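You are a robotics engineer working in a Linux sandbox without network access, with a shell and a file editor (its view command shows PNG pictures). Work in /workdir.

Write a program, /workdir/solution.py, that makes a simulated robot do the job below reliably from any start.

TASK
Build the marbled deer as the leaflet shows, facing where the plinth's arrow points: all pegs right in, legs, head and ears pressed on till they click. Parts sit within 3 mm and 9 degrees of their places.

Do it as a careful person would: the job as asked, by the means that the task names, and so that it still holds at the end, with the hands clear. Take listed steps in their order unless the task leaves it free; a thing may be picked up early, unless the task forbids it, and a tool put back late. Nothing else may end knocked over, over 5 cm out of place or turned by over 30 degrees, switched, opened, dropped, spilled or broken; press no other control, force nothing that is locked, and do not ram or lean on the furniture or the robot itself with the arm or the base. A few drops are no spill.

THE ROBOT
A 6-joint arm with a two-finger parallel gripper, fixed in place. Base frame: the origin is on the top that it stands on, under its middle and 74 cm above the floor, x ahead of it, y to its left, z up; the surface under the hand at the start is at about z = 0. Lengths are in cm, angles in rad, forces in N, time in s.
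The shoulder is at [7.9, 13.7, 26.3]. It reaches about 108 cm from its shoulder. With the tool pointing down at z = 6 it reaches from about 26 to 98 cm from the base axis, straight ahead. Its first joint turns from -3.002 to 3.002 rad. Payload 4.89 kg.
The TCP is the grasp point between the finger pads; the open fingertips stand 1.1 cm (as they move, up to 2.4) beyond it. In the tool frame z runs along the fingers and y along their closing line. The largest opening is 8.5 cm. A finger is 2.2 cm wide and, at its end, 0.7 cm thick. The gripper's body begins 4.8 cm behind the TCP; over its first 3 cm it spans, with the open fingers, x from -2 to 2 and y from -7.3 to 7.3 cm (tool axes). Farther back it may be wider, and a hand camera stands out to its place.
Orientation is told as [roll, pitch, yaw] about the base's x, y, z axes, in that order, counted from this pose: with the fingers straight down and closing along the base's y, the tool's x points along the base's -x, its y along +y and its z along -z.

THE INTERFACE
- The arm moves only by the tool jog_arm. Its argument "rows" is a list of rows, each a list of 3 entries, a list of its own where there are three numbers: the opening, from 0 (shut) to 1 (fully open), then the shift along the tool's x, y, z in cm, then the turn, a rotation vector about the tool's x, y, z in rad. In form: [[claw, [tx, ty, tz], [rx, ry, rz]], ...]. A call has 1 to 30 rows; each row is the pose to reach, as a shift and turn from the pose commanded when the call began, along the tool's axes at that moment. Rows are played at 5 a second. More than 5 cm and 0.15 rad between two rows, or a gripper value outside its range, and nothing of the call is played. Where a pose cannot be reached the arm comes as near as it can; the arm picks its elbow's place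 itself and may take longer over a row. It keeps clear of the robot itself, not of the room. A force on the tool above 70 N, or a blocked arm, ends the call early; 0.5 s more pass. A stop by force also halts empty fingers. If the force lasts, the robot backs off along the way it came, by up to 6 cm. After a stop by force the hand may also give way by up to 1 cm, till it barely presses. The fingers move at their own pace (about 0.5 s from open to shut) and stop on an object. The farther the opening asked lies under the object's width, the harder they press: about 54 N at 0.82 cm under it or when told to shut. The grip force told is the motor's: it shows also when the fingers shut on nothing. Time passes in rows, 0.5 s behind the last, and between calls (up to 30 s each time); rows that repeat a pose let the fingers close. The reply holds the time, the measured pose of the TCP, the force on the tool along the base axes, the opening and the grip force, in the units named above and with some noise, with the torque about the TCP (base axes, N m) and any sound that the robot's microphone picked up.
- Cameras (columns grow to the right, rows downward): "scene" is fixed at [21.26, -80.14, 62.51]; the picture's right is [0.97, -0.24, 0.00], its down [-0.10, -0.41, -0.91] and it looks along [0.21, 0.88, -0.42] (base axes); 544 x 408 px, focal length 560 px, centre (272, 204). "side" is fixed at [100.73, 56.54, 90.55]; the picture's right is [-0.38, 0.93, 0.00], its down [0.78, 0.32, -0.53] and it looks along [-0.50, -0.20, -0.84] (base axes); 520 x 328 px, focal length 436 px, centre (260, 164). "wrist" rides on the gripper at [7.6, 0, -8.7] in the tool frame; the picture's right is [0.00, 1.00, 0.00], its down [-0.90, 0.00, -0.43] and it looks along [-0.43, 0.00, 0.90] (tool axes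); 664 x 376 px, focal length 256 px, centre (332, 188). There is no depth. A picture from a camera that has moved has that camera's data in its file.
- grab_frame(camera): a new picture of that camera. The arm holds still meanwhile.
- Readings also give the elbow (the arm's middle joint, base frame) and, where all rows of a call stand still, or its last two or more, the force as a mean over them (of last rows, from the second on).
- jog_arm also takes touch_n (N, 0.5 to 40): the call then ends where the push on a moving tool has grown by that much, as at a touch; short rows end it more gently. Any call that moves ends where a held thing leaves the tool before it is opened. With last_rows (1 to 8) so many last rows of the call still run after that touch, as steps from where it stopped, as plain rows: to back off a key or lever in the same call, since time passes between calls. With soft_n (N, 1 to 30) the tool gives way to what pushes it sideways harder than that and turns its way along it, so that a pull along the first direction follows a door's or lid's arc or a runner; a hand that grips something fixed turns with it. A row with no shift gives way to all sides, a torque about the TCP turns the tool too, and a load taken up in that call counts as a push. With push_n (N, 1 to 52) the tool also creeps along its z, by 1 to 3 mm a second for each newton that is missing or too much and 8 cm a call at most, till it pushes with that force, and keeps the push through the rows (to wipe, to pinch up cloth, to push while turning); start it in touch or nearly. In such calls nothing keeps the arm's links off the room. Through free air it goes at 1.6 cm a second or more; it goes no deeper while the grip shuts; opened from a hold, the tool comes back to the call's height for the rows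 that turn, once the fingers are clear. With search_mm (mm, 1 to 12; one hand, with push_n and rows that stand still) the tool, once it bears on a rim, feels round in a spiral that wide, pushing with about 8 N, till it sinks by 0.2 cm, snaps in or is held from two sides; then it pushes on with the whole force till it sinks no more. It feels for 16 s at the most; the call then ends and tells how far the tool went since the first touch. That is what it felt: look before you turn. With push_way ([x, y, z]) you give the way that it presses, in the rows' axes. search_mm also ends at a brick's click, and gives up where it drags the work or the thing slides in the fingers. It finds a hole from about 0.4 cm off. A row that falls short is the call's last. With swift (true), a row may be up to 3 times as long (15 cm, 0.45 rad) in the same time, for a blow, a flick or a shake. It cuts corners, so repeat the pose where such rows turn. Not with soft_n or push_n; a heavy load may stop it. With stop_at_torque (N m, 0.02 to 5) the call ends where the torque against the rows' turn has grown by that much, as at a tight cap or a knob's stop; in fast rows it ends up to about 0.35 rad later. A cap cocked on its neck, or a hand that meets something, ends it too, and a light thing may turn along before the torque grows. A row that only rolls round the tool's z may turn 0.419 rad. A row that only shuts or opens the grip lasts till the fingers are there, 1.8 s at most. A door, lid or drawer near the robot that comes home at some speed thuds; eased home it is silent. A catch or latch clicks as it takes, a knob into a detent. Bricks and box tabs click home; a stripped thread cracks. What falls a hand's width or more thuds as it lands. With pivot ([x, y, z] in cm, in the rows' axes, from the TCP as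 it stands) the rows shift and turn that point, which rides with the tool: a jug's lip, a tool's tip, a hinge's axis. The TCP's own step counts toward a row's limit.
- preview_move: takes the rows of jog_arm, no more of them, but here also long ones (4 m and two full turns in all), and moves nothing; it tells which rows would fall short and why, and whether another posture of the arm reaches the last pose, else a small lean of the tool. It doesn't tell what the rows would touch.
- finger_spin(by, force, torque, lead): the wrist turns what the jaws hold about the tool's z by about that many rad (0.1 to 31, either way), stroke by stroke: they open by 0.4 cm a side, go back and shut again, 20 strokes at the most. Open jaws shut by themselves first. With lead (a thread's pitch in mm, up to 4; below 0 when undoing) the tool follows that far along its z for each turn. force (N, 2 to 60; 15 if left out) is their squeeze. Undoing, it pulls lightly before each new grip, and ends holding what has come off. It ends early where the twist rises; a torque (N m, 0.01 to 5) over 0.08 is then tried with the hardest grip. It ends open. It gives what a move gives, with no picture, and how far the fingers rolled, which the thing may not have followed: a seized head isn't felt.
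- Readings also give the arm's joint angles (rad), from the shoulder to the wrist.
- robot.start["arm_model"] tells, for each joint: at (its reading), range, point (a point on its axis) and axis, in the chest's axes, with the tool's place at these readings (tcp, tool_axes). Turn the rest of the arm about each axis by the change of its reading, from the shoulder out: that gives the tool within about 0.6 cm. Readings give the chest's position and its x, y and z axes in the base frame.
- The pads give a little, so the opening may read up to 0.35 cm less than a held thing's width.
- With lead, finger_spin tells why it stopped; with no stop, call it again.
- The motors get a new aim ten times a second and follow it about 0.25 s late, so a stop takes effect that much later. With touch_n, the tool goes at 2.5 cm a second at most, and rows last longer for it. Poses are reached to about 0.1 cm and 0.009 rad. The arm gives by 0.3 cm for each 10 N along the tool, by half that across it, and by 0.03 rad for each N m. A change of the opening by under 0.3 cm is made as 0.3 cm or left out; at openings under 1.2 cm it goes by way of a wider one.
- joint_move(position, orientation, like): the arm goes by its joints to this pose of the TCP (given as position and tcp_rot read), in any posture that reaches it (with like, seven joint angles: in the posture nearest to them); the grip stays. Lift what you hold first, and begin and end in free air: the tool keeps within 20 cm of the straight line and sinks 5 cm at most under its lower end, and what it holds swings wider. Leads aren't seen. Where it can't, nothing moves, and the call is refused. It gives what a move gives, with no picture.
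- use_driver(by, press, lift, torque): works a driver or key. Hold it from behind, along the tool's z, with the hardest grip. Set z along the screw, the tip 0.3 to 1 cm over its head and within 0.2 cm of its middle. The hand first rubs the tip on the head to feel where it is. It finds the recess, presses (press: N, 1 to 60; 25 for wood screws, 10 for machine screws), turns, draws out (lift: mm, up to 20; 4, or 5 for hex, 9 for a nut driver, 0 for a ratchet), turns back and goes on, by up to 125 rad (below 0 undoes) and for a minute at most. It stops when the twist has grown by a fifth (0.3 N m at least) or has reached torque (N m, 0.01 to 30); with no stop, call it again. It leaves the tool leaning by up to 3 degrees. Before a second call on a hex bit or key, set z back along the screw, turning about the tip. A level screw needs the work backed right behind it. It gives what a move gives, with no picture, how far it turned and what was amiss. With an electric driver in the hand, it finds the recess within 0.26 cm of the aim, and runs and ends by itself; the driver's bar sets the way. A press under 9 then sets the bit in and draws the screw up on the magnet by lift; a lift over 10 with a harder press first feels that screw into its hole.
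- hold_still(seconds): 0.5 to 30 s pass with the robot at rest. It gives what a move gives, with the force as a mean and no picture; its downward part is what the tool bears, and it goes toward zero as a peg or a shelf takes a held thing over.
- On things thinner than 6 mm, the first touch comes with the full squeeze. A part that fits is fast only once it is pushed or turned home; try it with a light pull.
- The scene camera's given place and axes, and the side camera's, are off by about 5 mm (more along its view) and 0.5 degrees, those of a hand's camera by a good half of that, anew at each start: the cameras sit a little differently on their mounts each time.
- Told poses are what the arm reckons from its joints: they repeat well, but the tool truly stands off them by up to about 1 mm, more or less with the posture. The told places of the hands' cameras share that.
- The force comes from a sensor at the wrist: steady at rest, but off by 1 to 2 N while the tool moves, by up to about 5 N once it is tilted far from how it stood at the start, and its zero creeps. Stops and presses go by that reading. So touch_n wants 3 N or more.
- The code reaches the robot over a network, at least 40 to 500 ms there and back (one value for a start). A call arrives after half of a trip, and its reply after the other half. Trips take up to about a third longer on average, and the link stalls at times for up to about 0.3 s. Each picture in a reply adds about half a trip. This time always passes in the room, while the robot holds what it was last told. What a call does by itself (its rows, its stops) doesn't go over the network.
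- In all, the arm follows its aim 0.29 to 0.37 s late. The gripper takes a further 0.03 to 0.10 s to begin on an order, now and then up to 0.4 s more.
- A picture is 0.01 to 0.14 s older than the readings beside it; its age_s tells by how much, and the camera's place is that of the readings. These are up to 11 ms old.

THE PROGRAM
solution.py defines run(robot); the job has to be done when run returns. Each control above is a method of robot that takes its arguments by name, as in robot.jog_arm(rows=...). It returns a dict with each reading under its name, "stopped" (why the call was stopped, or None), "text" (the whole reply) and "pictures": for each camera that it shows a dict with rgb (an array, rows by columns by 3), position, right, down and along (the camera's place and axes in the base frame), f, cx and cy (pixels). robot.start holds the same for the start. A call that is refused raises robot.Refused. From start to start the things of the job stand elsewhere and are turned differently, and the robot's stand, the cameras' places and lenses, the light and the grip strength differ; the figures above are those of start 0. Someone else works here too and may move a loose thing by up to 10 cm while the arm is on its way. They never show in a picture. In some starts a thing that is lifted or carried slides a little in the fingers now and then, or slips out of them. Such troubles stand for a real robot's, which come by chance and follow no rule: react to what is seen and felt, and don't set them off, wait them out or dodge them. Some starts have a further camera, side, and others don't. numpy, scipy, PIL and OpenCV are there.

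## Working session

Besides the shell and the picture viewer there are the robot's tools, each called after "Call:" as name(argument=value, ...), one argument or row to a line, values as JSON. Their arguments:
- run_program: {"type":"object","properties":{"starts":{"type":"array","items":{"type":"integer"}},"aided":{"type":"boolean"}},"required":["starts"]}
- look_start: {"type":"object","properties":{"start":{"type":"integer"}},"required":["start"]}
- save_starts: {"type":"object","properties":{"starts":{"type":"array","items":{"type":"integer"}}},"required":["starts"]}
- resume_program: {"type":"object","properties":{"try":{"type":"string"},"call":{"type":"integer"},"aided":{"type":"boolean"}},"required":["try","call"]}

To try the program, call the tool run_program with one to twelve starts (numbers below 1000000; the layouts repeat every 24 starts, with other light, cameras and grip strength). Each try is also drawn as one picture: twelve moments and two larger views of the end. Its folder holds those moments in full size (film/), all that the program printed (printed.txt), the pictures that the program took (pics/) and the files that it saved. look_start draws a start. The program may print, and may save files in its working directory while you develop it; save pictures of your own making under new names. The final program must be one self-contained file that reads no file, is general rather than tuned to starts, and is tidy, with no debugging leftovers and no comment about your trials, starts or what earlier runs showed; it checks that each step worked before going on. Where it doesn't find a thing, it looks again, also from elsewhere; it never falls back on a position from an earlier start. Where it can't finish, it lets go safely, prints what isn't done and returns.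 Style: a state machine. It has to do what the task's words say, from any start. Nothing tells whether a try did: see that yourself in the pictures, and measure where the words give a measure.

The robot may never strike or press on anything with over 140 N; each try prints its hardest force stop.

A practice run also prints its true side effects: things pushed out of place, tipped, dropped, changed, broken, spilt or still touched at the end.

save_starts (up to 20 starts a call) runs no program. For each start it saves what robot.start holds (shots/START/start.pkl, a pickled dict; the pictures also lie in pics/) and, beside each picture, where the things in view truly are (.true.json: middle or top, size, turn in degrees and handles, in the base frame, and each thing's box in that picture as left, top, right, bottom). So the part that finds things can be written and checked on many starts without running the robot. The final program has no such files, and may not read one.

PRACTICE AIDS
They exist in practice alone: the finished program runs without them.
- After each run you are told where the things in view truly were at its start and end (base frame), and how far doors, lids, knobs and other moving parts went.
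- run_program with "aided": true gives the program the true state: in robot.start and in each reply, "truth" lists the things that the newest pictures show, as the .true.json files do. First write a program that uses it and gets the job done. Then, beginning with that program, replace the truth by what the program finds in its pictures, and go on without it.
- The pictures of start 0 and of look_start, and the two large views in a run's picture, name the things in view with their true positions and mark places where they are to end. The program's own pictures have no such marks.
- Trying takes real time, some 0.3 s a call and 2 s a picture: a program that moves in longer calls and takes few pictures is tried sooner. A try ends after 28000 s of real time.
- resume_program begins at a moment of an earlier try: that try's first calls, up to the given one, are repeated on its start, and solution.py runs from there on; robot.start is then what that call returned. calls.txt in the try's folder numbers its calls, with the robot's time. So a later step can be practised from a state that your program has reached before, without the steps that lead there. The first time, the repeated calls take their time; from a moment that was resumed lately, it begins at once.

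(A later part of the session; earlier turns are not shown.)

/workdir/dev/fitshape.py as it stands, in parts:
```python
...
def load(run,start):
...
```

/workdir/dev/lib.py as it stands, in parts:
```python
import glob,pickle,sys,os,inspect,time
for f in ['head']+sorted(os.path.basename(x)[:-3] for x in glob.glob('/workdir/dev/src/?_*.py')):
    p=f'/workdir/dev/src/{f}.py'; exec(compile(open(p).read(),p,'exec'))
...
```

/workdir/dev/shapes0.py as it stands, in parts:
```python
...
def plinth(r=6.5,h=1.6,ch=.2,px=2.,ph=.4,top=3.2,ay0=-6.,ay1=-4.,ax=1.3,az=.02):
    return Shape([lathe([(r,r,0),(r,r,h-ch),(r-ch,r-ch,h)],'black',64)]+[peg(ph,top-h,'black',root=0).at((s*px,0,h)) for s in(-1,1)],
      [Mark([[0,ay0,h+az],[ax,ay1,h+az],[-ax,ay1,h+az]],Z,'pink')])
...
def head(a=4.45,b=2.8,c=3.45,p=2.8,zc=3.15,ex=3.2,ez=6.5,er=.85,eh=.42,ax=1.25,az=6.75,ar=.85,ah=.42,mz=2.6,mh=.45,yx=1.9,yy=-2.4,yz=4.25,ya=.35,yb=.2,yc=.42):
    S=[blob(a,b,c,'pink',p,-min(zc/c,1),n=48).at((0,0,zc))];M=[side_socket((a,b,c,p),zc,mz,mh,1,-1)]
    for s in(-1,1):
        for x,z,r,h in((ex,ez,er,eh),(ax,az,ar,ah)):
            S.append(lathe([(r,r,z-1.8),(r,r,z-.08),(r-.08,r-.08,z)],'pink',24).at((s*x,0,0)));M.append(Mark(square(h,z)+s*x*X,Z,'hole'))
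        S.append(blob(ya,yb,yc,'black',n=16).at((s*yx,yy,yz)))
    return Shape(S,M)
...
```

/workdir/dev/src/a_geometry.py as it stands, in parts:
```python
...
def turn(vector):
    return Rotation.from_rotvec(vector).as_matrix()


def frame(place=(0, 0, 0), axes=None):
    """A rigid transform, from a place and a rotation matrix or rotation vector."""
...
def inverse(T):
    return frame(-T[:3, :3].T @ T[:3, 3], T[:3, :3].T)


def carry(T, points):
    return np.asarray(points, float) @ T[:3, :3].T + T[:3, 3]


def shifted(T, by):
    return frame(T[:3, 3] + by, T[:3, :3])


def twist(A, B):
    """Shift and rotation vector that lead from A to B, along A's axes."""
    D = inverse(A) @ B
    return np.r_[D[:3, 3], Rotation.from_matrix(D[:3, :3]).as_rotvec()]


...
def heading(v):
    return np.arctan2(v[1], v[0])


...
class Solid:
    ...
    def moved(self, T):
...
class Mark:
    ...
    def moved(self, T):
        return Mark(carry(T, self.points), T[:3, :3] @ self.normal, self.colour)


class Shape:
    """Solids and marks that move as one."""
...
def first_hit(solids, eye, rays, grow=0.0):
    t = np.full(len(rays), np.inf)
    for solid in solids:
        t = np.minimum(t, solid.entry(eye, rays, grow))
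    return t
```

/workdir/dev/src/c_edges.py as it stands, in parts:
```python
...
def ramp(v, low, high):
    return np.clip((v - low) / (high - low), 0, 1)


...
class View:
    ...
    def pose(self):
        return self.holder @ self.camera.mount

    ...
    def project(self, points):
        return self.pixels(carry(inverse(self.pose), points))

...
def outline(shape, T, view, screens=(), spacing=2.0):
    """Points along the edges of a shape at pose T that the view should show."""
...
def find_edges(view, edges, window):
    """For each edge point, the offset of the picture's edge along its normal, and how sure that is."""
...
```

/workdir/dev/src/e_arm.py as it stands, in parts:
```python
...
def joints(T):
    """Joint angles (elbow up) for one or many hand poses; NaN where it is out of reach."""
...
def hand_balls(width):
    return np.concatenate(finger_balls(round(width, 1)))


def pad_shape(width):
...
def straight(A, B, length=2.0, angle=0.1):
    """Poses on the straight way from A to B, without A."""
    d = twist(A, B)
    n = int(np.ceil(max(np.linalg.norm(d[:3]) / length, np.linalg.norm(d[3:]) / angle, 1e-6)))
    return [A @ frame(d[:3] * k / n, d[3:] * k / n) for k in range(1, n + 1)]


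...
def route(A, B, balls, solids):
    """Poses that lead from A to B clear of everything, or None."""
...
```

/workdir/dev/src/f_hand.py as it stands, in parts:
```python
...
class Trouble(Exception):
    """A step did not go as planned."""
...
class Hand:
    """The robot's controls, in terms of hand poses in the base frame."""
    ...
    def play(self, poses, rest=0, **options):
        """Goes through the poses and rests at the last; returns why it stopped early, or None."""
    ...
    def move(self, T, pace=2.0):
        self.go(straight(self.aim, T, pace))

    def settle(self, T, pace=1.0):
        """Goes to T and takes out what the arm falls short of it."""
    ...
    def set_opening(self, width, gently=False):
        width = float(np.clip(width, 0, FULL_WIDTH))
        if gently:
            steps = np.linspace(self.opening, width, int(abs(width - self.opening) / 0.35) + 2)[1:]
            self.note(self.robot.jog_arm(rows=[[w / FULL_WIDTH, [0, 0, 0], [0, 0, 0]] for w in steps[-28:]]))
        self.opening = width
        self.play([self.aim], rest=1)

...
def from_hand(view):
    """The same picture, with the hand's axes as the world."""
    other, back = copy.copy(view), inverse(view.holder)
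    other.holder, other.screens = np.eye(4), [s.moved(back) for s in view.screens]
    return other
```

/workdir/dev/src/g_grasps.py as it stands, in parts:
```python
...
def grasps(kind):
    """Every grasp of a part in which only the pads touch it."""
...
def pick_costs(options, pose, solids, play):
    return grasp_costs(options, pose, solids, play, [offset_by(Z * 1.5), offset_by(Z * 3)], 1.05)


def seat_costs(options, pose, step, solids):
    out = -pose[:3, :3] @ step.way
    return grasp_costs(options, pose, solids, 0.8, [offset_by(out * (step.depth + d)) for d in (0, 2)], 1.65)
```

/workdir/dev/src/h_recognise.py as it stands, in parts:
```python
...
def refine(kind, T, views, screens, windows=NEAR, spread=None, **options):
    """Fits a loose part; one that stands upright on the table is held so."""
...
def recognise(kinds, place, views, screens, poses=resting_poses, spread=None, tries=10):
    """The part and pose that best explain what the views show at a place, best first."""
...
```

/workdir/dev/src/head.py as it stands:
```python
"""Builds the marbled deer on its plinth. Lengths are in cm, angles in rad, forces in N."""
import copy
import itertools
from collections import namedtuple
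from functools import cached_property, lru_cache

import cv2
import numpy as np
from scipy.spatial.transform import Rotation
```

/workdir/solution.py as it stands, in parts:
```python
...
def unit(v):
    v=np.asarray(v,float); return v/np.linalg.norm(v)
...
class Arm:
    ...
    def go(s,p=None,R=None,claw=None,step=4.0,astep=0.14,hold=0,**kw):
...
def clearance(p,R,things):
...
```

```bash
cd /workdir/dev; cat > src/i_table.py <<'E'
# ---------------------------------------------------------------- what is known of the table

SEATS = {"plinth": np.eye(4)}
for _step in STEPS:
    SEATS[_step.name] = SEATS[_step.onto] @ _step.seat
KINDS = {"plinth": "plinth", **{step.name: step.kind for step in STEPS}}


class Thing:
    """A loose part or a fixture, and where it was last seen."""

    def __init__(self, kind, pose):
        self.kind, self.pose = kind, pose

    @property
    def shape(self):
        return SHAPES[self.kind]

    @property
    def place(self):
        return carry(self.pose, self.shape.middle)

    @property
    def solids(self):
        return self.shape.moved(self.pose).solids


class Table:
    """The loose parts, the fixtures, and the deer as far as it is built."""

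    def __init__(self):
        self.parts, self.fixtures, self.walls = [], [], []
        self.plinth = None
        self.built = {"plinth": np.eye(4)}

    def deer(self, names=None):
        """The built parts, or those of them that are named, in the plinth's axes."""
        names = self.built if names is None else names
        return sum((SHAPES[KINDS[name]].moved(self.built[name]) for name in names), Shape())

    def seat(self, step):
        return self.plinth @ self.built[step.onto] @ step.seat

    def surroundings(self, without=None):
        return self.walls + [solid for thing in self.parts + self.fixtures if thing is not without for solid in thing.solids]

    def solids(self, without=None):
        deer = [] if self.plinth is None else self.deer().moved(self.plinth).solids
        return self.surroundings(without) + deer


def viewpoints(place, distances, slants, mount):
    """Hand poses whose camera looks at a place, with the distance and the slant of each."""
    poses, notes = [], []
    for distance, slant, yaw in itertools.product(distances, slants, np.radians(np.arange(0, 360, 15))):
        R = turn(Z * yaw) @ HAND_DOWN @ turn(-Y * slant)
        poses.append(frame(place - R @ (mount[:3, 3] + distance * mount[:3, 2]), R))
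        notes.append((distance, slant))
    return np.array(poses), *np.transpose(notes)


def hidden_share(eye, place, radius, screens):
    """How much of a ball round a place the screens hide from an eye."""
    points = place + radius * np.array([0 * X, X, -X, Y, -Y, Z])
    return np.mean(first_hit(screens, eye, points - eye) < 1)
E
cat > src/j_builder.py <<'E'
# ---------------------------------------------------------------- the builder

ON_TABLE = np.array([1.0, 1.0, 0.1, 0.004, 0.004, 0.2])
IN_HAND = np.array([0.1, 0.03, 0.1, 0.04, 0.1, 0.08])
PLAY_IN_FIT = np.array([0.1, 0.1, 0.08, 0.025, 0.025, 0.04])


def level(T):
    return frame((T[0, 3], T[1, 3], 0), Z * heading(T[:3, 0]))


def opening_for(grasp):
    return min(grasp.width + 1.2, FULL_WIDTH)


class Builder:
    def __init__(self, robot):
        self.hand, self.table = Hand(robot), Table()
        self.held = self.grasp = self.part = None

    # ------------------------------------------------------------ moving and looking

    def balls(self):
        balls = hand_balls(self.hand.width)
        if self.held is None:
            return balls
        return np.r_[balls, [np.r_[solid.middle, 0.9 * solid.radius] for solid in self.held.solids]]

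    def travel(self, T):
        poses = route(self.hand.aim, T, self.balls(), self.table.solids() + self.table.walls)
        if poses is not None:
            self.hand.go(poses)
        return poses is not None

    def look(self):
        view = self.hand.look()
        view.bare = from_hand(view)
        if self.held is not None:
            view.screens = view.screens + [solid.moved(view.holder) for solid in self.held.solids]
        return view

    def look_at(self, place, radius, earlier=(), slant=0.0, without=None, towards=None):
        """A close picture of a place, from another side than the earlier views or along towards."""
        distance = 12.5 + 0.9 * radius
        mount = self.hand.camera.mount
        poses, distances, slants = viewpoints(place, distance + np.array([0, 3, 7, 13]), (-0.4, 0, 0.25, 0.5, 0.75), mount)
        gaps = clearance(poses, self.balls(), self.table.solids())
        sights = (poses @ mount)[:, :3, 2]
        cost = 0.25 * np.abs(np.nan_to_num(joints(poses)) - joints(self.hand.aim)).max(1) + 0.15 * (distances - distance) + 1.5 * np.abs(slants - slant)
        for view in earlier:
            cost += 3 * ramp(sights @ unit(place - view.pose[:3, 3]), 0.8, 1.0)
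        if towards is not None:
            cost += 3 * (1 - sights @ towards)
        screens = self.table.surroundings(without) if without is None else self.table.solids(without)
        some = sorted(np.flatnonzero(gaps > 1.2), key=lambda i: cost[i])[:40]
        for i in sorted(some, key=lambda i: cost[i] + 4 * hidden_share((poses[i] @ mount)[:3, 3], place, 0.6 * radius, screens))[:8]:
            if self.travel(poses[i]):
                return self.look()
        raise Trouble("there is no way to a place to look from")

    def calibrate(self):
        """Finds where the camera truly sits, from the pads and from the plinth seen from all sides."""
        hand, table, targets = self.hand, self.table, []
        for width in (2.5, FULL_WIDTH):
            hand.set_opening(width)
            view = from_hand(hand.look())
            view.screens = []
            targets.append([pad_shape(hand.width), np.eye(4), [view], [0.01] * 3 + [1e-3] * 3])
        calibrate(hand.camera, targets, WIDE)
        views = []
        for slant in (0, 0, 0, 0.4):
            views.append(self.look_at(carry(table.plinth, 1.6 * Z), 5, views, slant))
            views[-1].screens += table.surroundings()
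        table.plinth = fit(table.deer(), table.plinth, views, ON_TABLE, WIDE).pose
        targets.append([table.deer(), table.plinth, views, [1, 1, 1, 0.003, 0.003, 0.2]])
        calibrate(hand.camera, targets, NEAR + FINE)
        table.plinth = targets[-1][1]
        log("camera", twist(hand.told_mount, hand.camera.mount), "plinth", table.plinth[:3, 3])
        snap("calib", [(v, t[0], t[1]) for t in targets for v in t[2]])

    # ------------------------------------------------------------ picking

    def inspect(self, part):
        """Looks closely at a loose part and finds how it lies."""
        views = []
        for slant in (0, 0.3):
            views.append(self.look_at(part.place, part.shape.radius, views, slant, part))
        screens = self.table.solids(part)
        kinds = ["left ear", "right ear"] if "ear" in part.kind else [part.kind]
        if part.pose[2, 2] > 0.98:
            result = refine(part.kind, part.pose, views, screens, NEAR + FINE)
            best = Match(part.kind, result.pose, result.score)
        else:
            best = recognise(kinds, part.place, views, screens)[0]
        log("inspect", best.kind, best.score, twist(part.pose, best.pose))
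        part.kind, part.pose = best.kind, best.pose
        snap("inspect", [(v, part.shape, part.pose, screens) for v in views])
        self.views = views

    def choose_grasp(self, part, step):
        options = grasps(part.kind)
        solids = self.table.solids(part)
        cost = np.array([g.cost for g in options]) + pick_costs(options, part.pose, solids, 1.2)
        some = np.flatnonzero(np.isfinite(cost))
        cost[some] += seat_costs([options[i] for i in some], self.table.seat(step), step, solids)
        order = [i for i in np.argsort(cost) if np.isfinite(cost[i])]
        log("grasps", len(options), len(some), len(order), cost[order[:1]])
        return [options[i] for i in order]

    def pick(self, part, options):
        hand = self.hand
        for grasp in options[:10]:
            if self.travel(part.pose @ grasp.hand @ frame(-Z * 4)):
                break
        else:
            raise Trouble(f"there is no way to the {part.kind}")
        log("grasp", grasp.width, grasp.centre, grasp.hand[:3, 1], grasp.hand[:3, 2], grasp.hand[:3, 0])
        view, screens = self.look(), self.table.solids(part)
        result = refine(part.kind, part.pose, self.views + [view], screens, FINE)
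        last = fit(part.shape, result.pose, [view], [0.1, 0.1, 0.02, 0.01, 0.01, 0.02], FINE, screens)
        log("before grip", result.score, last.score, twist(part.pose, last.pose))
        snap("pregrasp", [(view, part.shape, last.pose, screens)])
        part.pose = last.pose
        goal = part.pose @ grasp.hand
        hand.opening = opening_for(grasp)
        hand.settle(goal @ frame(-Z * 4))
        hand.play([hand.aim], rest=1)
        stopped = hand.play(straight(hand.aim, hand.aim @ frame(Z * 4), 0.3), touch_n=5)
        if stopped:
            raise Trouble(f"the fingers met something on their way round the {part.kind}")
        hand.settle(goal)
        hand.set_opening(grasp.width - 0.1, gently=True)
        hand.set_opening(max(grasp.width - 1.0, 0))
        log("gripped", hand.width, grasp.width)
        if not -0.5 < hand.width - grasp.width < 0.25:
            raise Trouble(f"the fingers did not close on the {part.kind}")
        inside = inverse(hand.pose) @ part.pose
        self.table.parts.remove(part)
        self.held, self.grasp = Thing(part.kind, shifted(inside, -Y * carry(inside, grasp.centre)[1])), grasp
        hand.move(shifted(hand.aim, Z * 3), 0.5)

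    def find_in_hand(self, views):
        held = self.held
        result = fit(held.shape, held.pose, [view.bare for view in views], IN_HAND, NEAR + FINE, pivot=self.grasp.centre)
        log("in hand", result.score, twist(held.pose, result.pose), result.spread)
        snap("inhand", [(view.bare, held.shape, result.pose) for view in views[:2]])
        held.pose = result.pose

    # ------------------------------------------------------------ fitting a part

    def hand_at(self, step, out, seat=None):
        """The hand's pose with the held part so far out from its seat."""
        seat = self.table.seat(step) if seat is None else seat
        return seat @ frame(-step.way * out) @ inverse(self.held.pose)

    def find_seat(self, step, views):
        table = self.table
        screens = table.surroundings()
        whole = fit(table.deer(), table.plinth, views, ON_TABLE, NEAR, screens)
        log("deer", whole.score, twist(table.plinth, whole.pose))
        table.plinth = whole.pose
        if step.onto == "plinth":
            snap("seat", [(v, table.deer(), table.plinth, screens) for v in views])
            return table.seat(step)
        screens = screens + table.deer([name for name in table.built if name != step.onto]).moved(table.plinth).solids
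        start = table.plinth @ table.built[step.onto]
        own = fit(SHAPES[KINDS[step.onto]], start, views, PLAY_IN_FIT, FINE, screens)
        log("onto", own.score, twist(start, own.pose), own.spread)
        snap("seat", [(v, SHAPES[KINDS[step.onto]], own.pose, screens) for v in views])
        return own.pose @ step.seat

    def aim(self, step):
        hand = self.hand
        over = self.hand_at(step, step.depth + 2.0)
        if not self.travel(over):
            raise Trouble(f"there is no way to the place of the {step.name}")
        shifts = [way * 3.0 + Z * up for way in (over[:3, 1], -over[:3, 1], over[:3, 0], -over[:3, 0]) for up in (0.5, 3)]
        gaps = clearance([shifted(over, shift) for shift in shifts], self.balls(), self.table.solids())
        free = [shift for shift, gap in zip(shifts, gaps) if gap > min(0.8, gaps.max() - 0.1)]
        views = []
        for shift in (free[0], max(free, key=lambda other: np.linalg.norm(other - free[0]))):
            hand.move(shifted(over, shift))
            views.append(self.look())
        self.find_in_hand(views)
        seat = self.find_seat(step, views)
        hand.move(self.hand_at(step, step.depth + 2.0, seat))
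        hand.settle(self.hand_at(step, step.depth + 0.5, seat))
        views.append(self.look())
        self.find_in_hand(views)
        return self.find_seat(step, views)

    def short_of(self, step, seat):
        """How far the held part still is from its seat."""
        return -twist(seat, self.hand.pose @ self.held.pose)[:3] @ step.way

    def insert(self, step, seat):
        hand = self.hand
        hand.settle(self.hand_at(step, step.depth + 0.3, seat))
        hand.play([hand.aim], rest=2)
        way = seat[:3, :3] @ step.way
        goal = shifted(hand.aim, way * (step.depth + 0.5))
        for force in (4, 6, 8):
            stopped = hand.play(straight(hand.aim, goal, 0.08), touch_n=force)
            log("touch", stopped, self.short_of(step, seat), hand.force)
            hand.play([hand.aim], rest=2)
            if not stopped or self.short_of(step, seat) < 0.1:
                break
        if step.clicks:
            for force in (10, 20, 30, 45):
                before = hand.clicks
                hand.play([hand.aim], rest=12, push_n=force, push_way=(way @ hand.aim[:3, :3]).tolist())
                log("push", force, self.short_of(step, seat), hand.force)
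                if hand.clicks > before:
                    break
        view = self.look()
        self.find_in_hand([view])
        log("seated", self.short_of(step, seat))

    def let_go(self):
        hand = self.hand
        hand.set_opening(min(self.grasp.width + 0.8, FULL_WIDTH), gently=True)
        self.held = None
        hand.move(hand.aim @ frame(-Z * 4), 0.6)
        hand.set_opening(FULL_WIDTH)

    def check(self, step):
        table = self.table
        shape, seat = SHAPES[step.kind], table.seat(step)
        views = [self.look()]
        views.append(self.look_at(carry(seat, shape.middle), shape.radius + 2, views, 0.5))
        others = [name for name in table.built if name != step.name]
        whole = fit(table.deer(others), table.plinth, views, ON_TABLE, NEAR, table.surroundings() + shape.moved(seat).solids)
        log("deer", whole.score, twist(table.plinth, whole.pose))
        table.plinth = whole.pose
        seat = table.seat(step)
        screens = table.surroundings() + table.deer(others).moved(table.plinth).solids
        result = fit(shape, seat, views, [0.3] * 3 + [0.1] * 3, NEAR + FINE, screens, pivot=0 * Z)
        log("CHECK", step.name, result.score, twist(seat, result.pose), result.spread)
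        snap("check", [(v, shape, result.pose, screens) for v in views])

    def build(self, step):
        near = [part for part in self.table.parts if part.kind == step.kind or "ear" in part.kind and "ear" in step.kind]
        for part in sorted(near, key=lambda part: np.linalg.norm(part.place - self.table.plinth[:3, 3])):
            self.inspect(part)
            if part.kind == step.kind:
                break
        self.pick(part, self.choose_grasp(part, step))
        self.insert(step, self.aim(step))
        self.table.built[step.name] = SEATS[step.name]
        self.let_go()
        self.check(step)
E
cat > devkit.py <<'E'
# ---- development only
import pickle as _pickle, time as _time, os as _os, traceback as _tb, sys as _sys
np.set_printoptions(precision=3, suppress=True, linewidth=200)
_STATE = dict(n=0, t0=_time.time(), snaps=0)
def log(*a):
    with open("log.txt", "a") as f:
        print(f"[{_STATE['n']}]", *[round(float(x), 3) if isinstance(x, (float, np.floating)) else x for x in a], file=f)
def _draw(view, shape, T, screens=(), size=280):
    e = outline(shape, T, view, screens, 1.5); o, w = find_edges(view, e, 1.)
    P = np.clip(view.project(carry(T, shape.points)), 0, view.size); c = (P.min(0) + P.max(0)) / 2; h = max(np.ptp(P, axis=0).max() / 2 + 10, 25); k = size / (2 * h)
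    M = np.array([[-k, 0, size / 2 + k * c[0]], [0, -k, size / 2 + k * c[1]]])
    im = cv2.warpAffine(np.clip(view.rgb * view.grey, 0, 255).astype(np.uint8)[:, :, ::-1].copy(), M, (size, size), flags=cv2.INTER_CUBIC)
    for p, oo, ww in zip(e.pixels @ M[:, :2].T + M[:, 2], o, w):
        cv2.circle(im, tuple((p * 8).round().astype(int)), 5, (0, 255, 0) if abs(oo) < .7 and ww > .15 else (0, 0, 255), -1, cv2.LINE_AA, 3)
    return im
def snap(label, items):
    if not items: return
    im = np.hstack([_draw(*i) for i in items])
    cv2.putText(im, f"{_STATE['n']} {label}", (3, 14), 0, .5, (0, 255, 255), 1)
    _STATE['snaps'] += 1
    cv2.imwrite(f"s{_STATE['n']:04d}_{label}.jpg", im, [1, 90])
def _slim(r):
    r = dict(r); r['pictures'] = {k: {a: b for a, b in p.items() if a != 'rgb'} for k, p in r.get('pictures', {}).items()}
    return r
class _Recorder:
    def __init__(s, robot):
        s.robot, s.start, s.Refused = robot, robot.start, robot.Refused
        s.f = open("replies.pkl", "wb"); _pickle.dump((_STATE['n'], 'start', {}, _slim(robot.start)), s.f)
    def __getattr__(s, name):
        def call(**kw):
            r = getattr(s.robot, name)(**kw); _STATE['n'] += 1
            _pickle.dump((_STATE['n'], name, kw, _slim(r)), s.f); s.f.flush()
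            if name != 'grab_frame':
                known = ('time_s', 'position', 'tcp_rot', 'force', 'mean force', 'torque', 'width', 'finger_force', 'joint', 'elbow', 'chest')
                extra = [l for l in r['text'].split('\n') if not l.startswith(known)]
                opts = {k: (np.round(v, 2).tolist()) for k, v in kw.items() if k != 'rows'}
                with open("calls.log", "a") as f:
                    print(f"[{_STATE['n']}] t={r.get('time_s')} {name} {len(kw.get('rows', []))} {opts or ''} p={r.get('position')} F={r.get('mean force', r.get('force'))} M={r.get('torque')} w={r.get('width')} g={r.get('finger_force')} {r['stopped'] or ''} {extra or ''}", file=f)
                if extra and (opts == {} or 'click' in r['text']): log('   !', r['stopped'], extra)
            return r
        return call
def keep(builder, label):
    robot, builder.hand.robot = builder.hand.robot, None
    try: _pickle.dump(_freeze(builder), open(f"k{_STATE['n']:04d}_{label.replace(' ', '_')}.pkl", "wb"))
    finally: builder.hand.robot = robot
def _freeze(o):
    if isinstance(o, View): return None
    if isinstance(o, tuple) and hasattr(o, '_fields'): return ('@nt', type(o).__name__, [_freeze(x) for x in o])
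    if isinstance(o, list): return [_freeze(x) for x in o]
    if isinstance(o, dict): return {k: _freeze(v) for k, v in o.items() if k not in ('pictures', 'truth')}
    if type(o).__name__ in ('Builder', 'Hand', 'Table', 'Thing', 'Camera', 'Solid'): return ('@obj', type(o).__name__, _freeze(o.__dict__), id(o))
    return o
def _thaw(o, seen):
    if isinstance(o, tuple) and o and isinstance(o[0], str) and o[0] == '@nt': return globals()[o[1]](*[_thaw(x, seen) for x in o[2]])
    if isinstance(o, tuple) and o and isinstance(o[0], str) and o[0] == '@obj':
        if o[3] not in seen:
            x = seen[o[3]] = object.__new__(globals()[o[1]]); x.__dict__.update(_thaw(o[2], seen))
        return seen[o[3]]
    if isinstance(o, list): return [_thaw(x, seen) for x in o]
    if isinstance(o, dict): return {k: _thaw(v, seen) for k, v in o.items()}
    return o
def truth_things(truth):
    out = []
    for t in truth:
        kind = {'collar': 'collar', 'ear': 'left ear'}.get(t['name'].split()[-1], t['name'].split()[-1])
        if kind not in SHAPES: continue
        R = turn(Z * np.radians(t['yaw'])); sh = SHAPES[kind]
        if t['tilt'] > 20: R = R @ turn(X * np.pi / 2)
        T = frame(np.array(t['centre']) - R @ sh.middle, R)
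        if kind == 'leaflet': T = frame(np.array(t['centre']) * [1, 1, 0], R)
        if t['tilt'] == 0 and kind != 'antler': T[2, 3] = 0
        out.append(Thing(kind, T))
    return out
E
cat > main_aided.py <<'E'
def run(robot):
    if _RESUME:
        _STATE['n'] = _RESUME[0]
        import base64
        b = _thaw(_pickle.loads(base64.b64decode(_RESUME[1])), {}); b.hand.robot = _Recorder(robot)
    else:
        b = Builder(_Recorder(robot))
        for t in truth_things(robot.start['truth']):
            if t.kind == 'plinth': b.table.plinth = t.pose
            elif t.kind in ('block', 'leaflet'): b.table.fixtures.append(t)
            else: b.table.parts.append(t)
            if t.kind == 'leaflet': b.table.walls = [box((-80, 17, 0), (80, 40, 150), 'white').moved(t.pose)]
        b.calibrate()
    try:
        for step in STEPS[:_LAST]:
            if step.name not in b.table.built:
                keep(b, step.name); log('=====', step.name, round(_time.time() - _STATE['t0']))
                b.build(step)
    except Exception:
        log(_tb.format_exc()); print(_tb.format_exc()[-300:])
E
cat > build.py <<'E'
#!/usr/bin/env python3
"""build.py final | dev [main.py] [resume.pkl] [last=N]"""
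import sys,glob,re,base64,os
src=['/workdir/dev/src/head.py']+sorted(glob.glob('/workdir/dev/src/?_*.py'))
text='\n\n'.join(open(f).read().strip('\n')+'\n' for f in src)
if sys.argv[1]=='final':
    text=''.join(l for l in text.splitlines(True) if not re.match(r'\s*(log|snap|keep)\(',l))
else:
    res='None'; main=None; last=99
    for a in sys.argv[2:]:
        if a.endswith('.pkl'): res=repr((int(os.path.basename(a)[1:5]),base64.b64encode(open(a,'rb').read()).decode()))
        elif a.startswith('last='): last=int(a[5:])
        else: main=a
    text+='\n\n'+open('/workdir/dev/devkit.py').read()+f'\n_RESUME={res}\n_LAST={last}\n'+open('/workdir/dev/'+(main or 'main_dev.py')).read()
compile(text,'solution.py','exec')
open('/workdir/solution.py','w').write(text); print(len(text.splitlines()),'lines')
E
cat >> lib.py <<'E'
exec(compile(open('/workdir/dev/devkit.py').read(),'/workdir/dev/devkit.py','exec'))
def log(*a): print(*[round(float(x),3) if isinstance(x,(float,np.floating)) else x for x in a])
E
cat > t.py <<'E'
from lib import *
for k in ('leg','body','head','arm','muzzle','tail','collar','antler','left ear'):
    t=time.time(); g=grasps(k); print(k,len(g),round(time.time()-t,1))
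for s in (0,1,4):
    import json
    tr={}
    for f in glob.glob(f'/workdir/shots/{s}/pics/*.true.json'):
        for t in json.load(open(f))['things']: tr[str(t['centre'])]=t
    tb=Table()
    for t in truth_things(tr.values()):
        if t.kind=='plinth': tb.plinth=t.pose
        elif t.kind in('block','leaflet'): tb.fixtures.append(t)
        else: tb.parts.append(t)
    for st in STEPS:
        t=time.time(); c=seat_costs(grasps(st.kind),tb.seat(st),st,tb.solids()); i=np.argmin(c+[g.cost for g in grasps(st.kind)]); g=grasps(st.kind)[i]
        print(st.name,np.isfinite(c).sum(),round(c[i],2),g.centre,g.hand[:3,2],g.hand[:3,0],round(time.time()-t,1)); tb.built[st.name]=SEATS[st.name]
E
python3 t.py
```

```text
leg 3648 0.7
body 1728 0.2
head 864 0.2
arm 6112 0.8
muzzle 1728 0.2
tail 1728 0.1
collar 3884 0.4
antler 1768 0.5
left ear 1590 0.2
left leg 1557 0.0 [0.  0.  2.7] [ 0.  0. -1.] [-1.  0. -0.] 1.3
right leg 448 0.0 [0.  0.  2.7] [ 0.  0. -1.] [-1.  0. -0.] 0.7
body 883 0.0 [0.  0.  8.3] [ 0.  0. -1.] [-1.  0. -0.] 0.8
left arm 525 0.0 [0.  0.  3.6] [ 0.  0. -1.] [-1.  0. -0.] 0.8
right arm 327 0.0 [0.  0.  3.6] [ 0.  0. -1.] [-1.  0. -0.] 0.6
tail 117 0.04 [0.   0.   0.85] [ 0.    -0.174 -0.985] [ 0.     0.985 -0.174] 0.3
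collar 730 0.26 [0.   0.   0.28] [ 0. -0. -1.] [ 0.  1. -0.] 1.0
head 336 0.0 [0.  0.  3.4] [ 0.  0. -1.] [-1.  0. -0.] 0.3
left ear 744 0.0 [1.262 0.    1.79 ] [ 0.  0. -1.] [-1.  0. -0.] 0.5
right ear 624 0.0 [-1.262  0.     1.79 ] [ 0.  0. -1.] [-1.  0. -0.] 0.6
left antler 640 0.0 [0.55 0.   4.5 ] [ 0.  0. -1.] [-1.  0. -0.] 0.6
right antler 457 0.0 [0.55 0.   4.5 ] [ 0.  0. -1.] [-1.  0. -0.] 0.7
muzzle 262 0.15 [0.  0.  1.2] [ 0.     0.342 -0.94 ] [ 0.    -0.94  -0.342] 0.6
left leg 1392 0.0 [0.  0.  2.7] [ 0.  0. -1.] [-1.  0. -0.] 1.1
right leg 443 0.0 [0.  0.  2.7] [ 0.  0. -1.] [-1.  0. -0.] 0.6
body 832 0.0 [0.  0.  8.3] [ 0.  0. -1.] [-1.  0. -0.] 0.7
left arm 357 0.0 [0.  0.  3.6] [ 0.  0. -1.] [-1.  0. -0.] 0.5
right arm 493 0.0 [0.  0.  3.6] [ 0.  0. -1.] [-1.  0. -0.] 0.7
tail 118 0.04 [0.   0.   0.85] [ 0.    -0.174 -0.985] [ 0.     0.985 -0.174] 0.2
collar 708 0.26 [0.   0.   0.28] [ 0. -0. -1.] [ 0.  1. -0.] 1.0
head 312 0.0 [0.  0.  3.4] [ 0.  0. -1.] [-1.  0. -0.] 0.2
left ear 421 0.0 [1.262 0.    1.79 ] [ 0.  0. -1.] [-1.  0. -0.] 0.3
right ear 716 0.0 [-1.262  0.     1.79 ] [ 0.  0. -1.] [-1.  0. -0.] 0.5
left antler 577 0.0 [0.55 0.   4.5 ] [ 0.  0. -1.] [-1.  0. -0.] 0.6
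right antler 518 0.0 [0.55 0.   4.5 ] [ 0.  0. -1.] [-1.  0. -0.] 0.8
muzzle 201 0.15 [0.  0.  1.2] [ 0.     0.342 -0.94 ] [ 0.    -0.94  -0.342] 0.4
left leg 1575 0.0 [0.  0.  2.7] [ 0.  0. -1.] [-1.  0. -0.] 1.4
right leg 594 0.0 [0.  0.  2.7] [ 0.  0. -1.] [-1.  0. -0.] 0.8
body 955 0.0 [0.  0.  8.3] [ 0.  0. -1.] [-1.  0. -0.] 0.8
left arm 573 0.0 [0.  0.  3.6] [ 0.  0. -1.] [-1.  0. -0.] 0.9
right arm 553 0.0 [0.  0.  3.6] [ 0.  0. -1.] [-1.  0. -0.] 0.7
tail 92 0.04 [0.   0.   0.85] [ 0.    -0.174 -0.985] [ 0.     0.985 -0.174] 0.3
collar 646 0.26 [0.   0.   0.28] [ 0. -0. -1.] [ 0.  1. -0.] 0.9
head 362 0.0 [0.  0.  3.4] [ 0.  0. -1.] [-1.  0. -0.] 0.3
left ear 678 0.0 [1.262 0.    1.79 ] [ 0.  0. -1.] [-1.  0. -0.] 0.5
right ear 692 0.0 [-1.262  0.     1.79 ] [ 0.  0. -1.] [-1.  0. -0.] 0.5
left antler 649 0.0 [0.55 0.   4.5 ] [ 0.  0. -1.] [-1.  0. -0.] 0.7
right antler 514 0.0 [0.55 0.   4.5 ] [ 0.  0. -1.] [-1.  0. -0.] 0.8
muzzle 212 0.15 [0.  0.  1.2] [ 0.     0.342 -0.94 ] [ 0.    -0.94  -0.342] 0.5
```

```bash
cd /workdir/dev; python3 build.py dev main_aided.py last=3
```

```text
1586 lines
```

Call:
run_program(
  starts=[4],
  aided=true,
)

```text
start 4: the program ran to its end; ended at 136 s after 67 calls; force stops 0; side effects: none; picture: runs/008_start4/film.png
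truly, at the start (base frame, cm): deer plinth middle [17.6, 55.7, 1.6], turned 114.0 degrees; deer body middle [21.0, 20.6, 4.6], turned -28.0 degrees; bell collar middle [33.9, 44.7, 0.6], turned 147.0 degrees; deer antler middle [13.2, 79.1, 4.3], turned 81.0 degrees; deer arm middle [-12.5, 89.8, 2.7], turned -1.0 degrees; deer antler middle [14.0, 83.6, 4.3], turned -99.0 degrees; deer arm middle [35.9, 62.4, 2.7], turned -39.0 degrees; deer muzzle middle [35.5, 55.7, 1.3], turned 94.0 degrees; deer tail middle [-3.3, 80.4, 1.0], turned -147.0 degrees; deer leg middle [12.9, 39.9, 1.6], turned 90.0 degrees; deer leg middle [20.7, 30.1, 1.6], turned -136.0 degrees; deer head middle [4.4, 40.8, 3.4], turned -94.0 degrees; deer ear middle [2.9, 59.5, 0.5], turned 3.0 degrees; deer ear middle [11.9, 90.3, 0.5], turned -42.0 degrees; leaflet middle [-12.6, 47.8, 13.3], turned 83.0 degrees; parts block middle [16.8, 80.9, 1.2], turned 81.0 degrees
truly, at the end (base frame, cm): deer plinth middle [17.6, 55.7, 1.6], turned 114.0 degrees; deer body middle [21.0, 20.6, 4.6], turned -28.0 degrees; bell collar middle [33.9, 44.7, 0.6], turned 147.0 degrees; deer antler middle [13.2, 79.1, 4.3], turned 81.0 degrees; deer arm middle [-12.5, 89.8, 2.7], turned -1.0 degrees; deer antler middle [14.0, 83.6, 4.3], turned -99.0 degrees; deer arm middle [35.9, 62.4, 2.7], turned -39.0 degrees; deer muzzle middle [35.5, 55.7, 1.3], turned 94.0 degrees; deer tail middle [-3.3, 80.4, 1.0], turned -147.0 degrees; deer leg middle [17.2, 57.8, 4.5], turned 112.0 degrees; deer leg middle [20.7, 30.1, 1.6], turned -136.0 degrees; deer head middle [4.4, 40.8, 3.4], turned -94.0 degrees; deer ear middle [2.9, 59.5, 0.5], turned 3.0 degrees; leaflet middle [-12.6, 47.8, 13.3], turned 83.0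 degrees
~~~~^^^^^^
  File "solution.py", line 1484, in build
    self.pick(part, self.choose_grasp(part, step))
    ~~~~~~~~~^^^^^^^^^^^^^^^^^^^^^^^^^^^^^^^^^^^^^
  File "solution.py", line 1353, in pick
    raise Trouble(f"there is no way to the {part.kind}")
<run_path>.Trouble: there is no way to the leg
```

```bash
cd /workdir/runs/008_start4; cat log.txt; sed -n 10,60p calls.log | cut -c1-330; cat > /workdir/dev/sheet.py <<'E'
#!/usr/bin/env python3
"""sheet.py run [first last] : stacks the snapshots"""
import sys,glob,cv2,numpy as np,os
run=glob.glob(f'/workdir/runs/{sys.argv[1]}*')[0]; a,b=(int(sys.argv[2]),int(sys.argv[3])) if len(sys.argv)>3 else (0,9999)
pat=sys.argv[4].split(',') if len(sys.argv)>4 else ['']
tiles=[]
for f in sorted(glob.glob(run+'/s[0-9]*.jpg')):
    if a<=int(os.path.basename(f)[1:5])<=b and any(p in f for p in pat):
        im=cv2.imread(f); tiles+=[im[:,i:i+280] for i in range(0,im.shape[1],280)]
n=5; tiles=tiles[:20]; o=np.zeros(((len(tiles)+n-1)//n*280,n*280,3),np.uint8)
for k,t in enumerate(tiles): o[k//n*280:k//n*280+280,k%n*280:k%n*280+280]=t
cv2.imwrite('/tmp/sheet.png',o); print(len(tiles))
E
python3 /workdir/dev/sheet.py 008
```

```text
[14] camera [-0.117  0.112 -0.091 -0.    -0.001  0.   ] plinth [17.593 55.714 -0.076]
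[14] ===== left leg 16
[18] inspect leg 0.89 [-2.816 -0.345  3.298  1.227  1.161  1.151]
[18] grasps 3648 109 25 [2.505]
[19] grasp 4.026 [0.  0.  2.7] [-0. -1. -0.] [-0.643  0.    -0.766] [ 0.766  0.    -0.643]
[20] before grip 0.943 0.988 [ 0.007  0.029  0.026  0.003 -0.006  0.02 ]
[29] gripped 3.85 4.026
[36] in hand 0.934 [ 0.056 -0.028 -0.111 -0.003  0.01   0.026] [0.022 0.011 0.03  0.009 0.005 0.009]
[36] deer 0.959 [ 0.02   0.006  0.016 -0.    -0.001 -0.002]
[41] in hand 0.939 [ 0.004 -0.001 -0.004  0.001 -0.001 -0.002] [0.02  0.009 0.027 0.008 0.004 0.008]
[41] deer 0.965 [-0.     0.002 -0.002 -0.    -0.     0.   ]
[46] touch stopped in row 8: the force on the tool changed by as much as was asked; the commanded pose now lies on the row's line, as far along as the tool got 1.399 [ 0.3 -0.9  2.4]
[48] touch stopped in row 18: the force on the tool changed by as much as was asked; the commanded pose now lies on the row's line, as far along as the tool got 0.232 [ 1.5 -0.3  1.8]
[50] touch stopped in row 6: the force on the tool changed by as much as was asked; the commanded pose now lies on the row's line, as far along as the tool got 0.081 [ 2.9 -0.1  3.5]
[52] push 10 0.065 [ 3.  -1.8 11.7]
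[53] push 20 0.059 [ 2.9 -4.  20.7]
[54] push 30 0.076 [ 2.5 -6.1 29.2]
[55] push 45 -0.263 [  1.3 -11.1  44.7]
[56] in hand 0.713 [-0.062 -0.01   0.012 -0.007  0.022  0.01 ] [0.033 0.01  0.045 0.016 0.012 0.019]
[56] seated -0.218
[63] deer 0.978 [-0.019  0.008 -0.008  0.    -0.    -0.001]
[63] CHECK left leg 0.919 [-0.014  0.007 -0.01  -0.004  0.006 -0.019] [0.028 0.034 0.02  0.006 0.005 0.024]
[63] ===== right leg 102
[67] inspect leg 0.893 [-2.835 -0.306  3.429  1.244  1.155  1.16 ]
[67] grasps 3648 24 0 []
[67] Traceback (most recent call last):
  File "solution.py", line 1584, in run
    b.build(step)
    ~~~~~~~^^^^^^
  File "solution.py", line 1484, in build
    self.pick(part, self.choose_grasp(part, step))
    ~~~~~~~~~^^^^^^^^^^^^^^^^^^^^^^^^^^^^^^^^^^^^^
  File "solution.py", line 1353, in pick
    raise Trouble(f"there is no way to the {part.kind}")
<run_path>.Trouble: there is no way to the leg

[17] t=35.0 jog_arm 18  p=[12.74, 39.3, 7.3] F=[0.1, 1.5, -0.7] M=[-0.16, 0.02, 0.02] w=8.5 g=0.0  
[19] t=41.7 jog_arm 20  p=[13.34, 44.53, 5.0] F=[0.3, 0.0, 2.0] M=[0.17, 0.04, -0.06] w=8.5 g=0.1  
[21] t=44.0 jog_arm 1  p=[13.41, 44.53, 4.93] F=[0.2, 0.7, 1.7] M=[0.07, 0.03, -0.03] w=5.25 g=0.1  
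[22] t=45.3 jog_arm 2  p=[13.4, 44.53, 4.93] F=[0.09, 0.48, 1.83] M=[0.09, 0.0, 0.01] w=5.25 g=0.1  
[23] t=49.0 jog_arm 14 {'touch_n': 5} p=[13.41, 41.36, 2.56] F=[0.4, 0.5, 2.1] M=[0.14, 0.05, -0.07] w=5.25 g=0.0  
[24] t=50.2 jog_arm 1  p=[13.4, 41.36, 2.57] F=[0.23, 0.33, 2.29] M=[0.15, 0.03, -0.04] w=5.25 g=0.0  
[25] t=51.3 jog_arm 1  p=[13.33, 41.23, 2.56] F=[-0.3, 0.3, 3.1] M=[0.28, 0.0, 0.02] w=5.25 g=0.1  
[26] t=52.5 jog_arm 1  p=[13.34, 41.25, 2.67] F=[-0.1, 0.1, 2.1] M=[0.18, 0.0, -0.01] w=5.25 g=0.0  
[27] t=54.2 jog_arm 4  p=[13.37, 41.26, 2.67] F=[-0.01, 0.38, 2.25] M=[0.2, 0.02, -0.04] w=3.95 g=0.0  
[28] t=55.6 jog_arm 2  p=[13.37, 41.26, 2.67] F=[0.14, 0.5, 2.27] M=[0.12, 0.01, -0.01] w=3.95 g=0.1  
[29] t=57.1 jog_arm 2  p=[13.37, 41.27, 2.67] F=[0.1, 0.59, 2.47] M=[0.14, 0.04, -0.07] w=3.85 g=40.0  
[30] t=59.3 jog_arm 6  p=[13.35, 41.24, 5.67] F=[-0.2, 0.0, 1.2] M=[0.12, -0.01, -0.01] w=3.85 g=40.4  
[31] t=64.2 jog_arm 20  p=[14.4, 52.05, 9.55] F=[0.4, 0.3, 1.5] M=[0.08, 0.07, -0.07] w=3.85 g=39.8  
[32] t=69.4 jog_arm 21  p=[16.25, 58.84, 9.22] F=[0.3, 0.2, 1.9] M=[0.09, 0.12, -0.03] w=3.85 g=39.6  
[33] t=70.8 jog_arm 2  p=[18.97, 59.99, 9.72] F=[0.0, -0.3, 1.4] M=[0.11, 0.07, 0.0] w=3.85 g=40.0  
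[35] t=72.8 jog_arm 4  p=[13.49, 57.63, 12.19] F=[0.6, -0.4, 1.4] M=[0.12, 0.12, -0.05] w=3.85 g=40.0  
[37] t=74.8 jog_arm 3  p=[16.3, 58.79, 9.33] F=[-0.2, 1.0, 1.5] M=[-0.02, 0.03, -0.01] w=3.85 g=39.8  
[38] t=76.2 jog_arm 2  p=[16.31, 58.81, 7.89] F=[0.8, -0.2, 1.5] M=[0.12, 0.16, -0.06] w=3.85 g=40.1  
[39] t=77.3 jog_arm 1  p=[16.25, 58.67, 7.78] F=[0.6, 0.4, 1.5] M=[0.06, 0.14, -0.07] w=3.85 g=39.9  
[40] t=78.5 jog_arm 1  p=[16.32, 58.72, 7.88] F=[0.2, -0.1, 1.6] M=[0.1, 0.09, -0.01] w=3.85 g=39.6  
[42] t=80.2 jog_arm 1  p=[16.33, 58.7, 7.66] F=[-0.3, 0.3, 1.3] M=[0.03, 0.03, 0.02] w=3.85 g=39.9  
[43] t=81.3 jog_arm 1  p=[16.23, 58.74, 7.65] F=[1.0, 0.5, 1.4] M=[0.04, 0.18, -0.11] w=3.85 g=40.8  
[44] t=82.5 jog_arm 1  p=[16.25, 58.74, 7.65] F=[0.3, -0.7, 1.4] M=[0.16, 0.11, 0.0] w=3.85 g=40.2  
[45] t=84.0 jog_arm 3  p=[16.26, 58.74, 7.65] F=[0.4, -0.4, 1.42] M=[0.1, 0.11, -0.04] w=3.85 g=40.1  
[46] t=86.4 jog_arm 26 {'touch_n': 4} p=[16.34, 58.68, 7.18] F=[0.3, -0.9, 2.4] M=[0.07, -0.01, 0.05] w=3.85 g=40.3 stopped in row 8: the force on the tool changed by as much as was asked; the commanded pose now lies on the row's line, as far along as the tool got ["stopped in row 8: the force on the tool changed by as much as w
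[47] t=88.0 jog_arm 3  p=[16.33, 58.69, 7.19] F=[0.18, -0.56, 2.42] M=[0.12, 0.02, 0.04] w=3.85 g=40.3  
[48] t=92.3 jog_arm 21 {'touch_n': 6} p=[16.35, 58.68, 6.01] F=[1.5, -0.3, 1.8] M=[0.18, 0.07, 0.02] w=3.85 g=40.0 stopped in row 18: the force on the tool changed by as much as was asked; the commanded pose now lies on the row's line, as far along as the tool got ["stopped in row 18: the force on the tool changed by as much as 
[49] t=93.9 jog_arm 3  p=[16.34, 58.68, 6.05] F=[2.83, -1.53, 0.87] M=[0.12, -0.03, 0.06] w=3.85 g=40.0  
[50] t=96.1 jog_arm 6 {'touch_n': 8} p=[16.33, 58.7, 5.85] F=[2.9, -0.1, 3.5] M=[0.17, 0.01, 0.03] w=3.85 g=39.5 stopped in row 6: the force on the tool changed by as much as was asked; the commanded pose now lies on the row's line, as far along as the tool got ["stopped in row 6: the force on the tool changed by as much as was 
[51] t=97.6 jog_arm 3  p=[16.32, 58.7, 5.85] F=[2.93, 0.18, 3.12] M=[0.12, 0.02, 0.02] w=3.85 g=40.0  
[52] t=101.1 jog_arm 13 {'push_n': 10, 'push_way': [0.64, 0.01, 0.77]} p=[16.32, 58.71, 5.83] F=[3.07, -1.37, 9.4] M=[0.02, 0.0, 0.03] w=3.85 g=39.7  
[53] t=104.7 jog_arm 13 {'push_n': 20, 'push_way': [0.64, 0.01, 0.76]} p=[16.32, 58.72, 5.82] F=[2.82, -3.75, 19.32] M=[-0.1, -0.01, 0.02] w=3.85 g=40.3  
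[54] t=108.2 jog_arm 13 {'push_n': 30, 'push_way': [0.65, 0.01, 0.76]} p=[16.31, 58.73, 5.83] F=[2.51, -5.9, 28.68] M=[-0.25, -0.03, 0.01] w=3.85 g=39.9  
[55] t=111.8 jog_arm 13 {'push_n': 45, 'push_way': [0.65, 0.01, 0.76]} p=[16.3, 58.8, 5.48] F=[1.84, -10.39, 41.86] M=[-0.57, -0.09, 0.0] w=3.85 g=40.9  ['heard: snap']
[57] t=115.7 jog_arm 6  p=[16.3, 58.79, 5.47] F=[-0.13, -0.07, 2.15] M=[0.08, 0.05, 0.0] w=4.87 g=0.0  
[58] t=117.1 jog_arm 2  p=[16.3, 58.79, 5.47] F=[-0.27, 0.15, 2.04] M=[0.09, 0.05, 0.02] w=4.87 g=0.1  
[59] t=119.4 jog_arm 7  p=[15.23, 61.06, 7.07] F=[0.0, -0.5, 1.6] M=[0.13, 0.07, -0.02] w=4.87 g=0.0  
[60] t=121.1 jog_arm 2  p=[15.25, 61.09, 7.09] F=[0.21, -0.41, 1.33] M=[0.13, 0.13, -0.07] w=8.5 g=0.1  
[62] t=124.8 jog_arm 11  p=[14.23, 59.78, 10.9] F=[0.6, 0.6, 0.5] M=[-0.11, 0.11, -0.05] w=8.5 g=0.1  
[64] t=129.5 jog_arm 16  p=[21.33, 29.87, 7.18] F=[0.3, 1.0, 0.1] M=[-0.16, 0.06, 0.01] w=8.5 g=0.1  
[66] t=135.2 jog_arm 21  p=[20.94, 30.78, 7.21] F=[0.6, 0.2, 1.2] M=[0.0, 0.08, -0.02] w=8.5 g=0.0  
20
```

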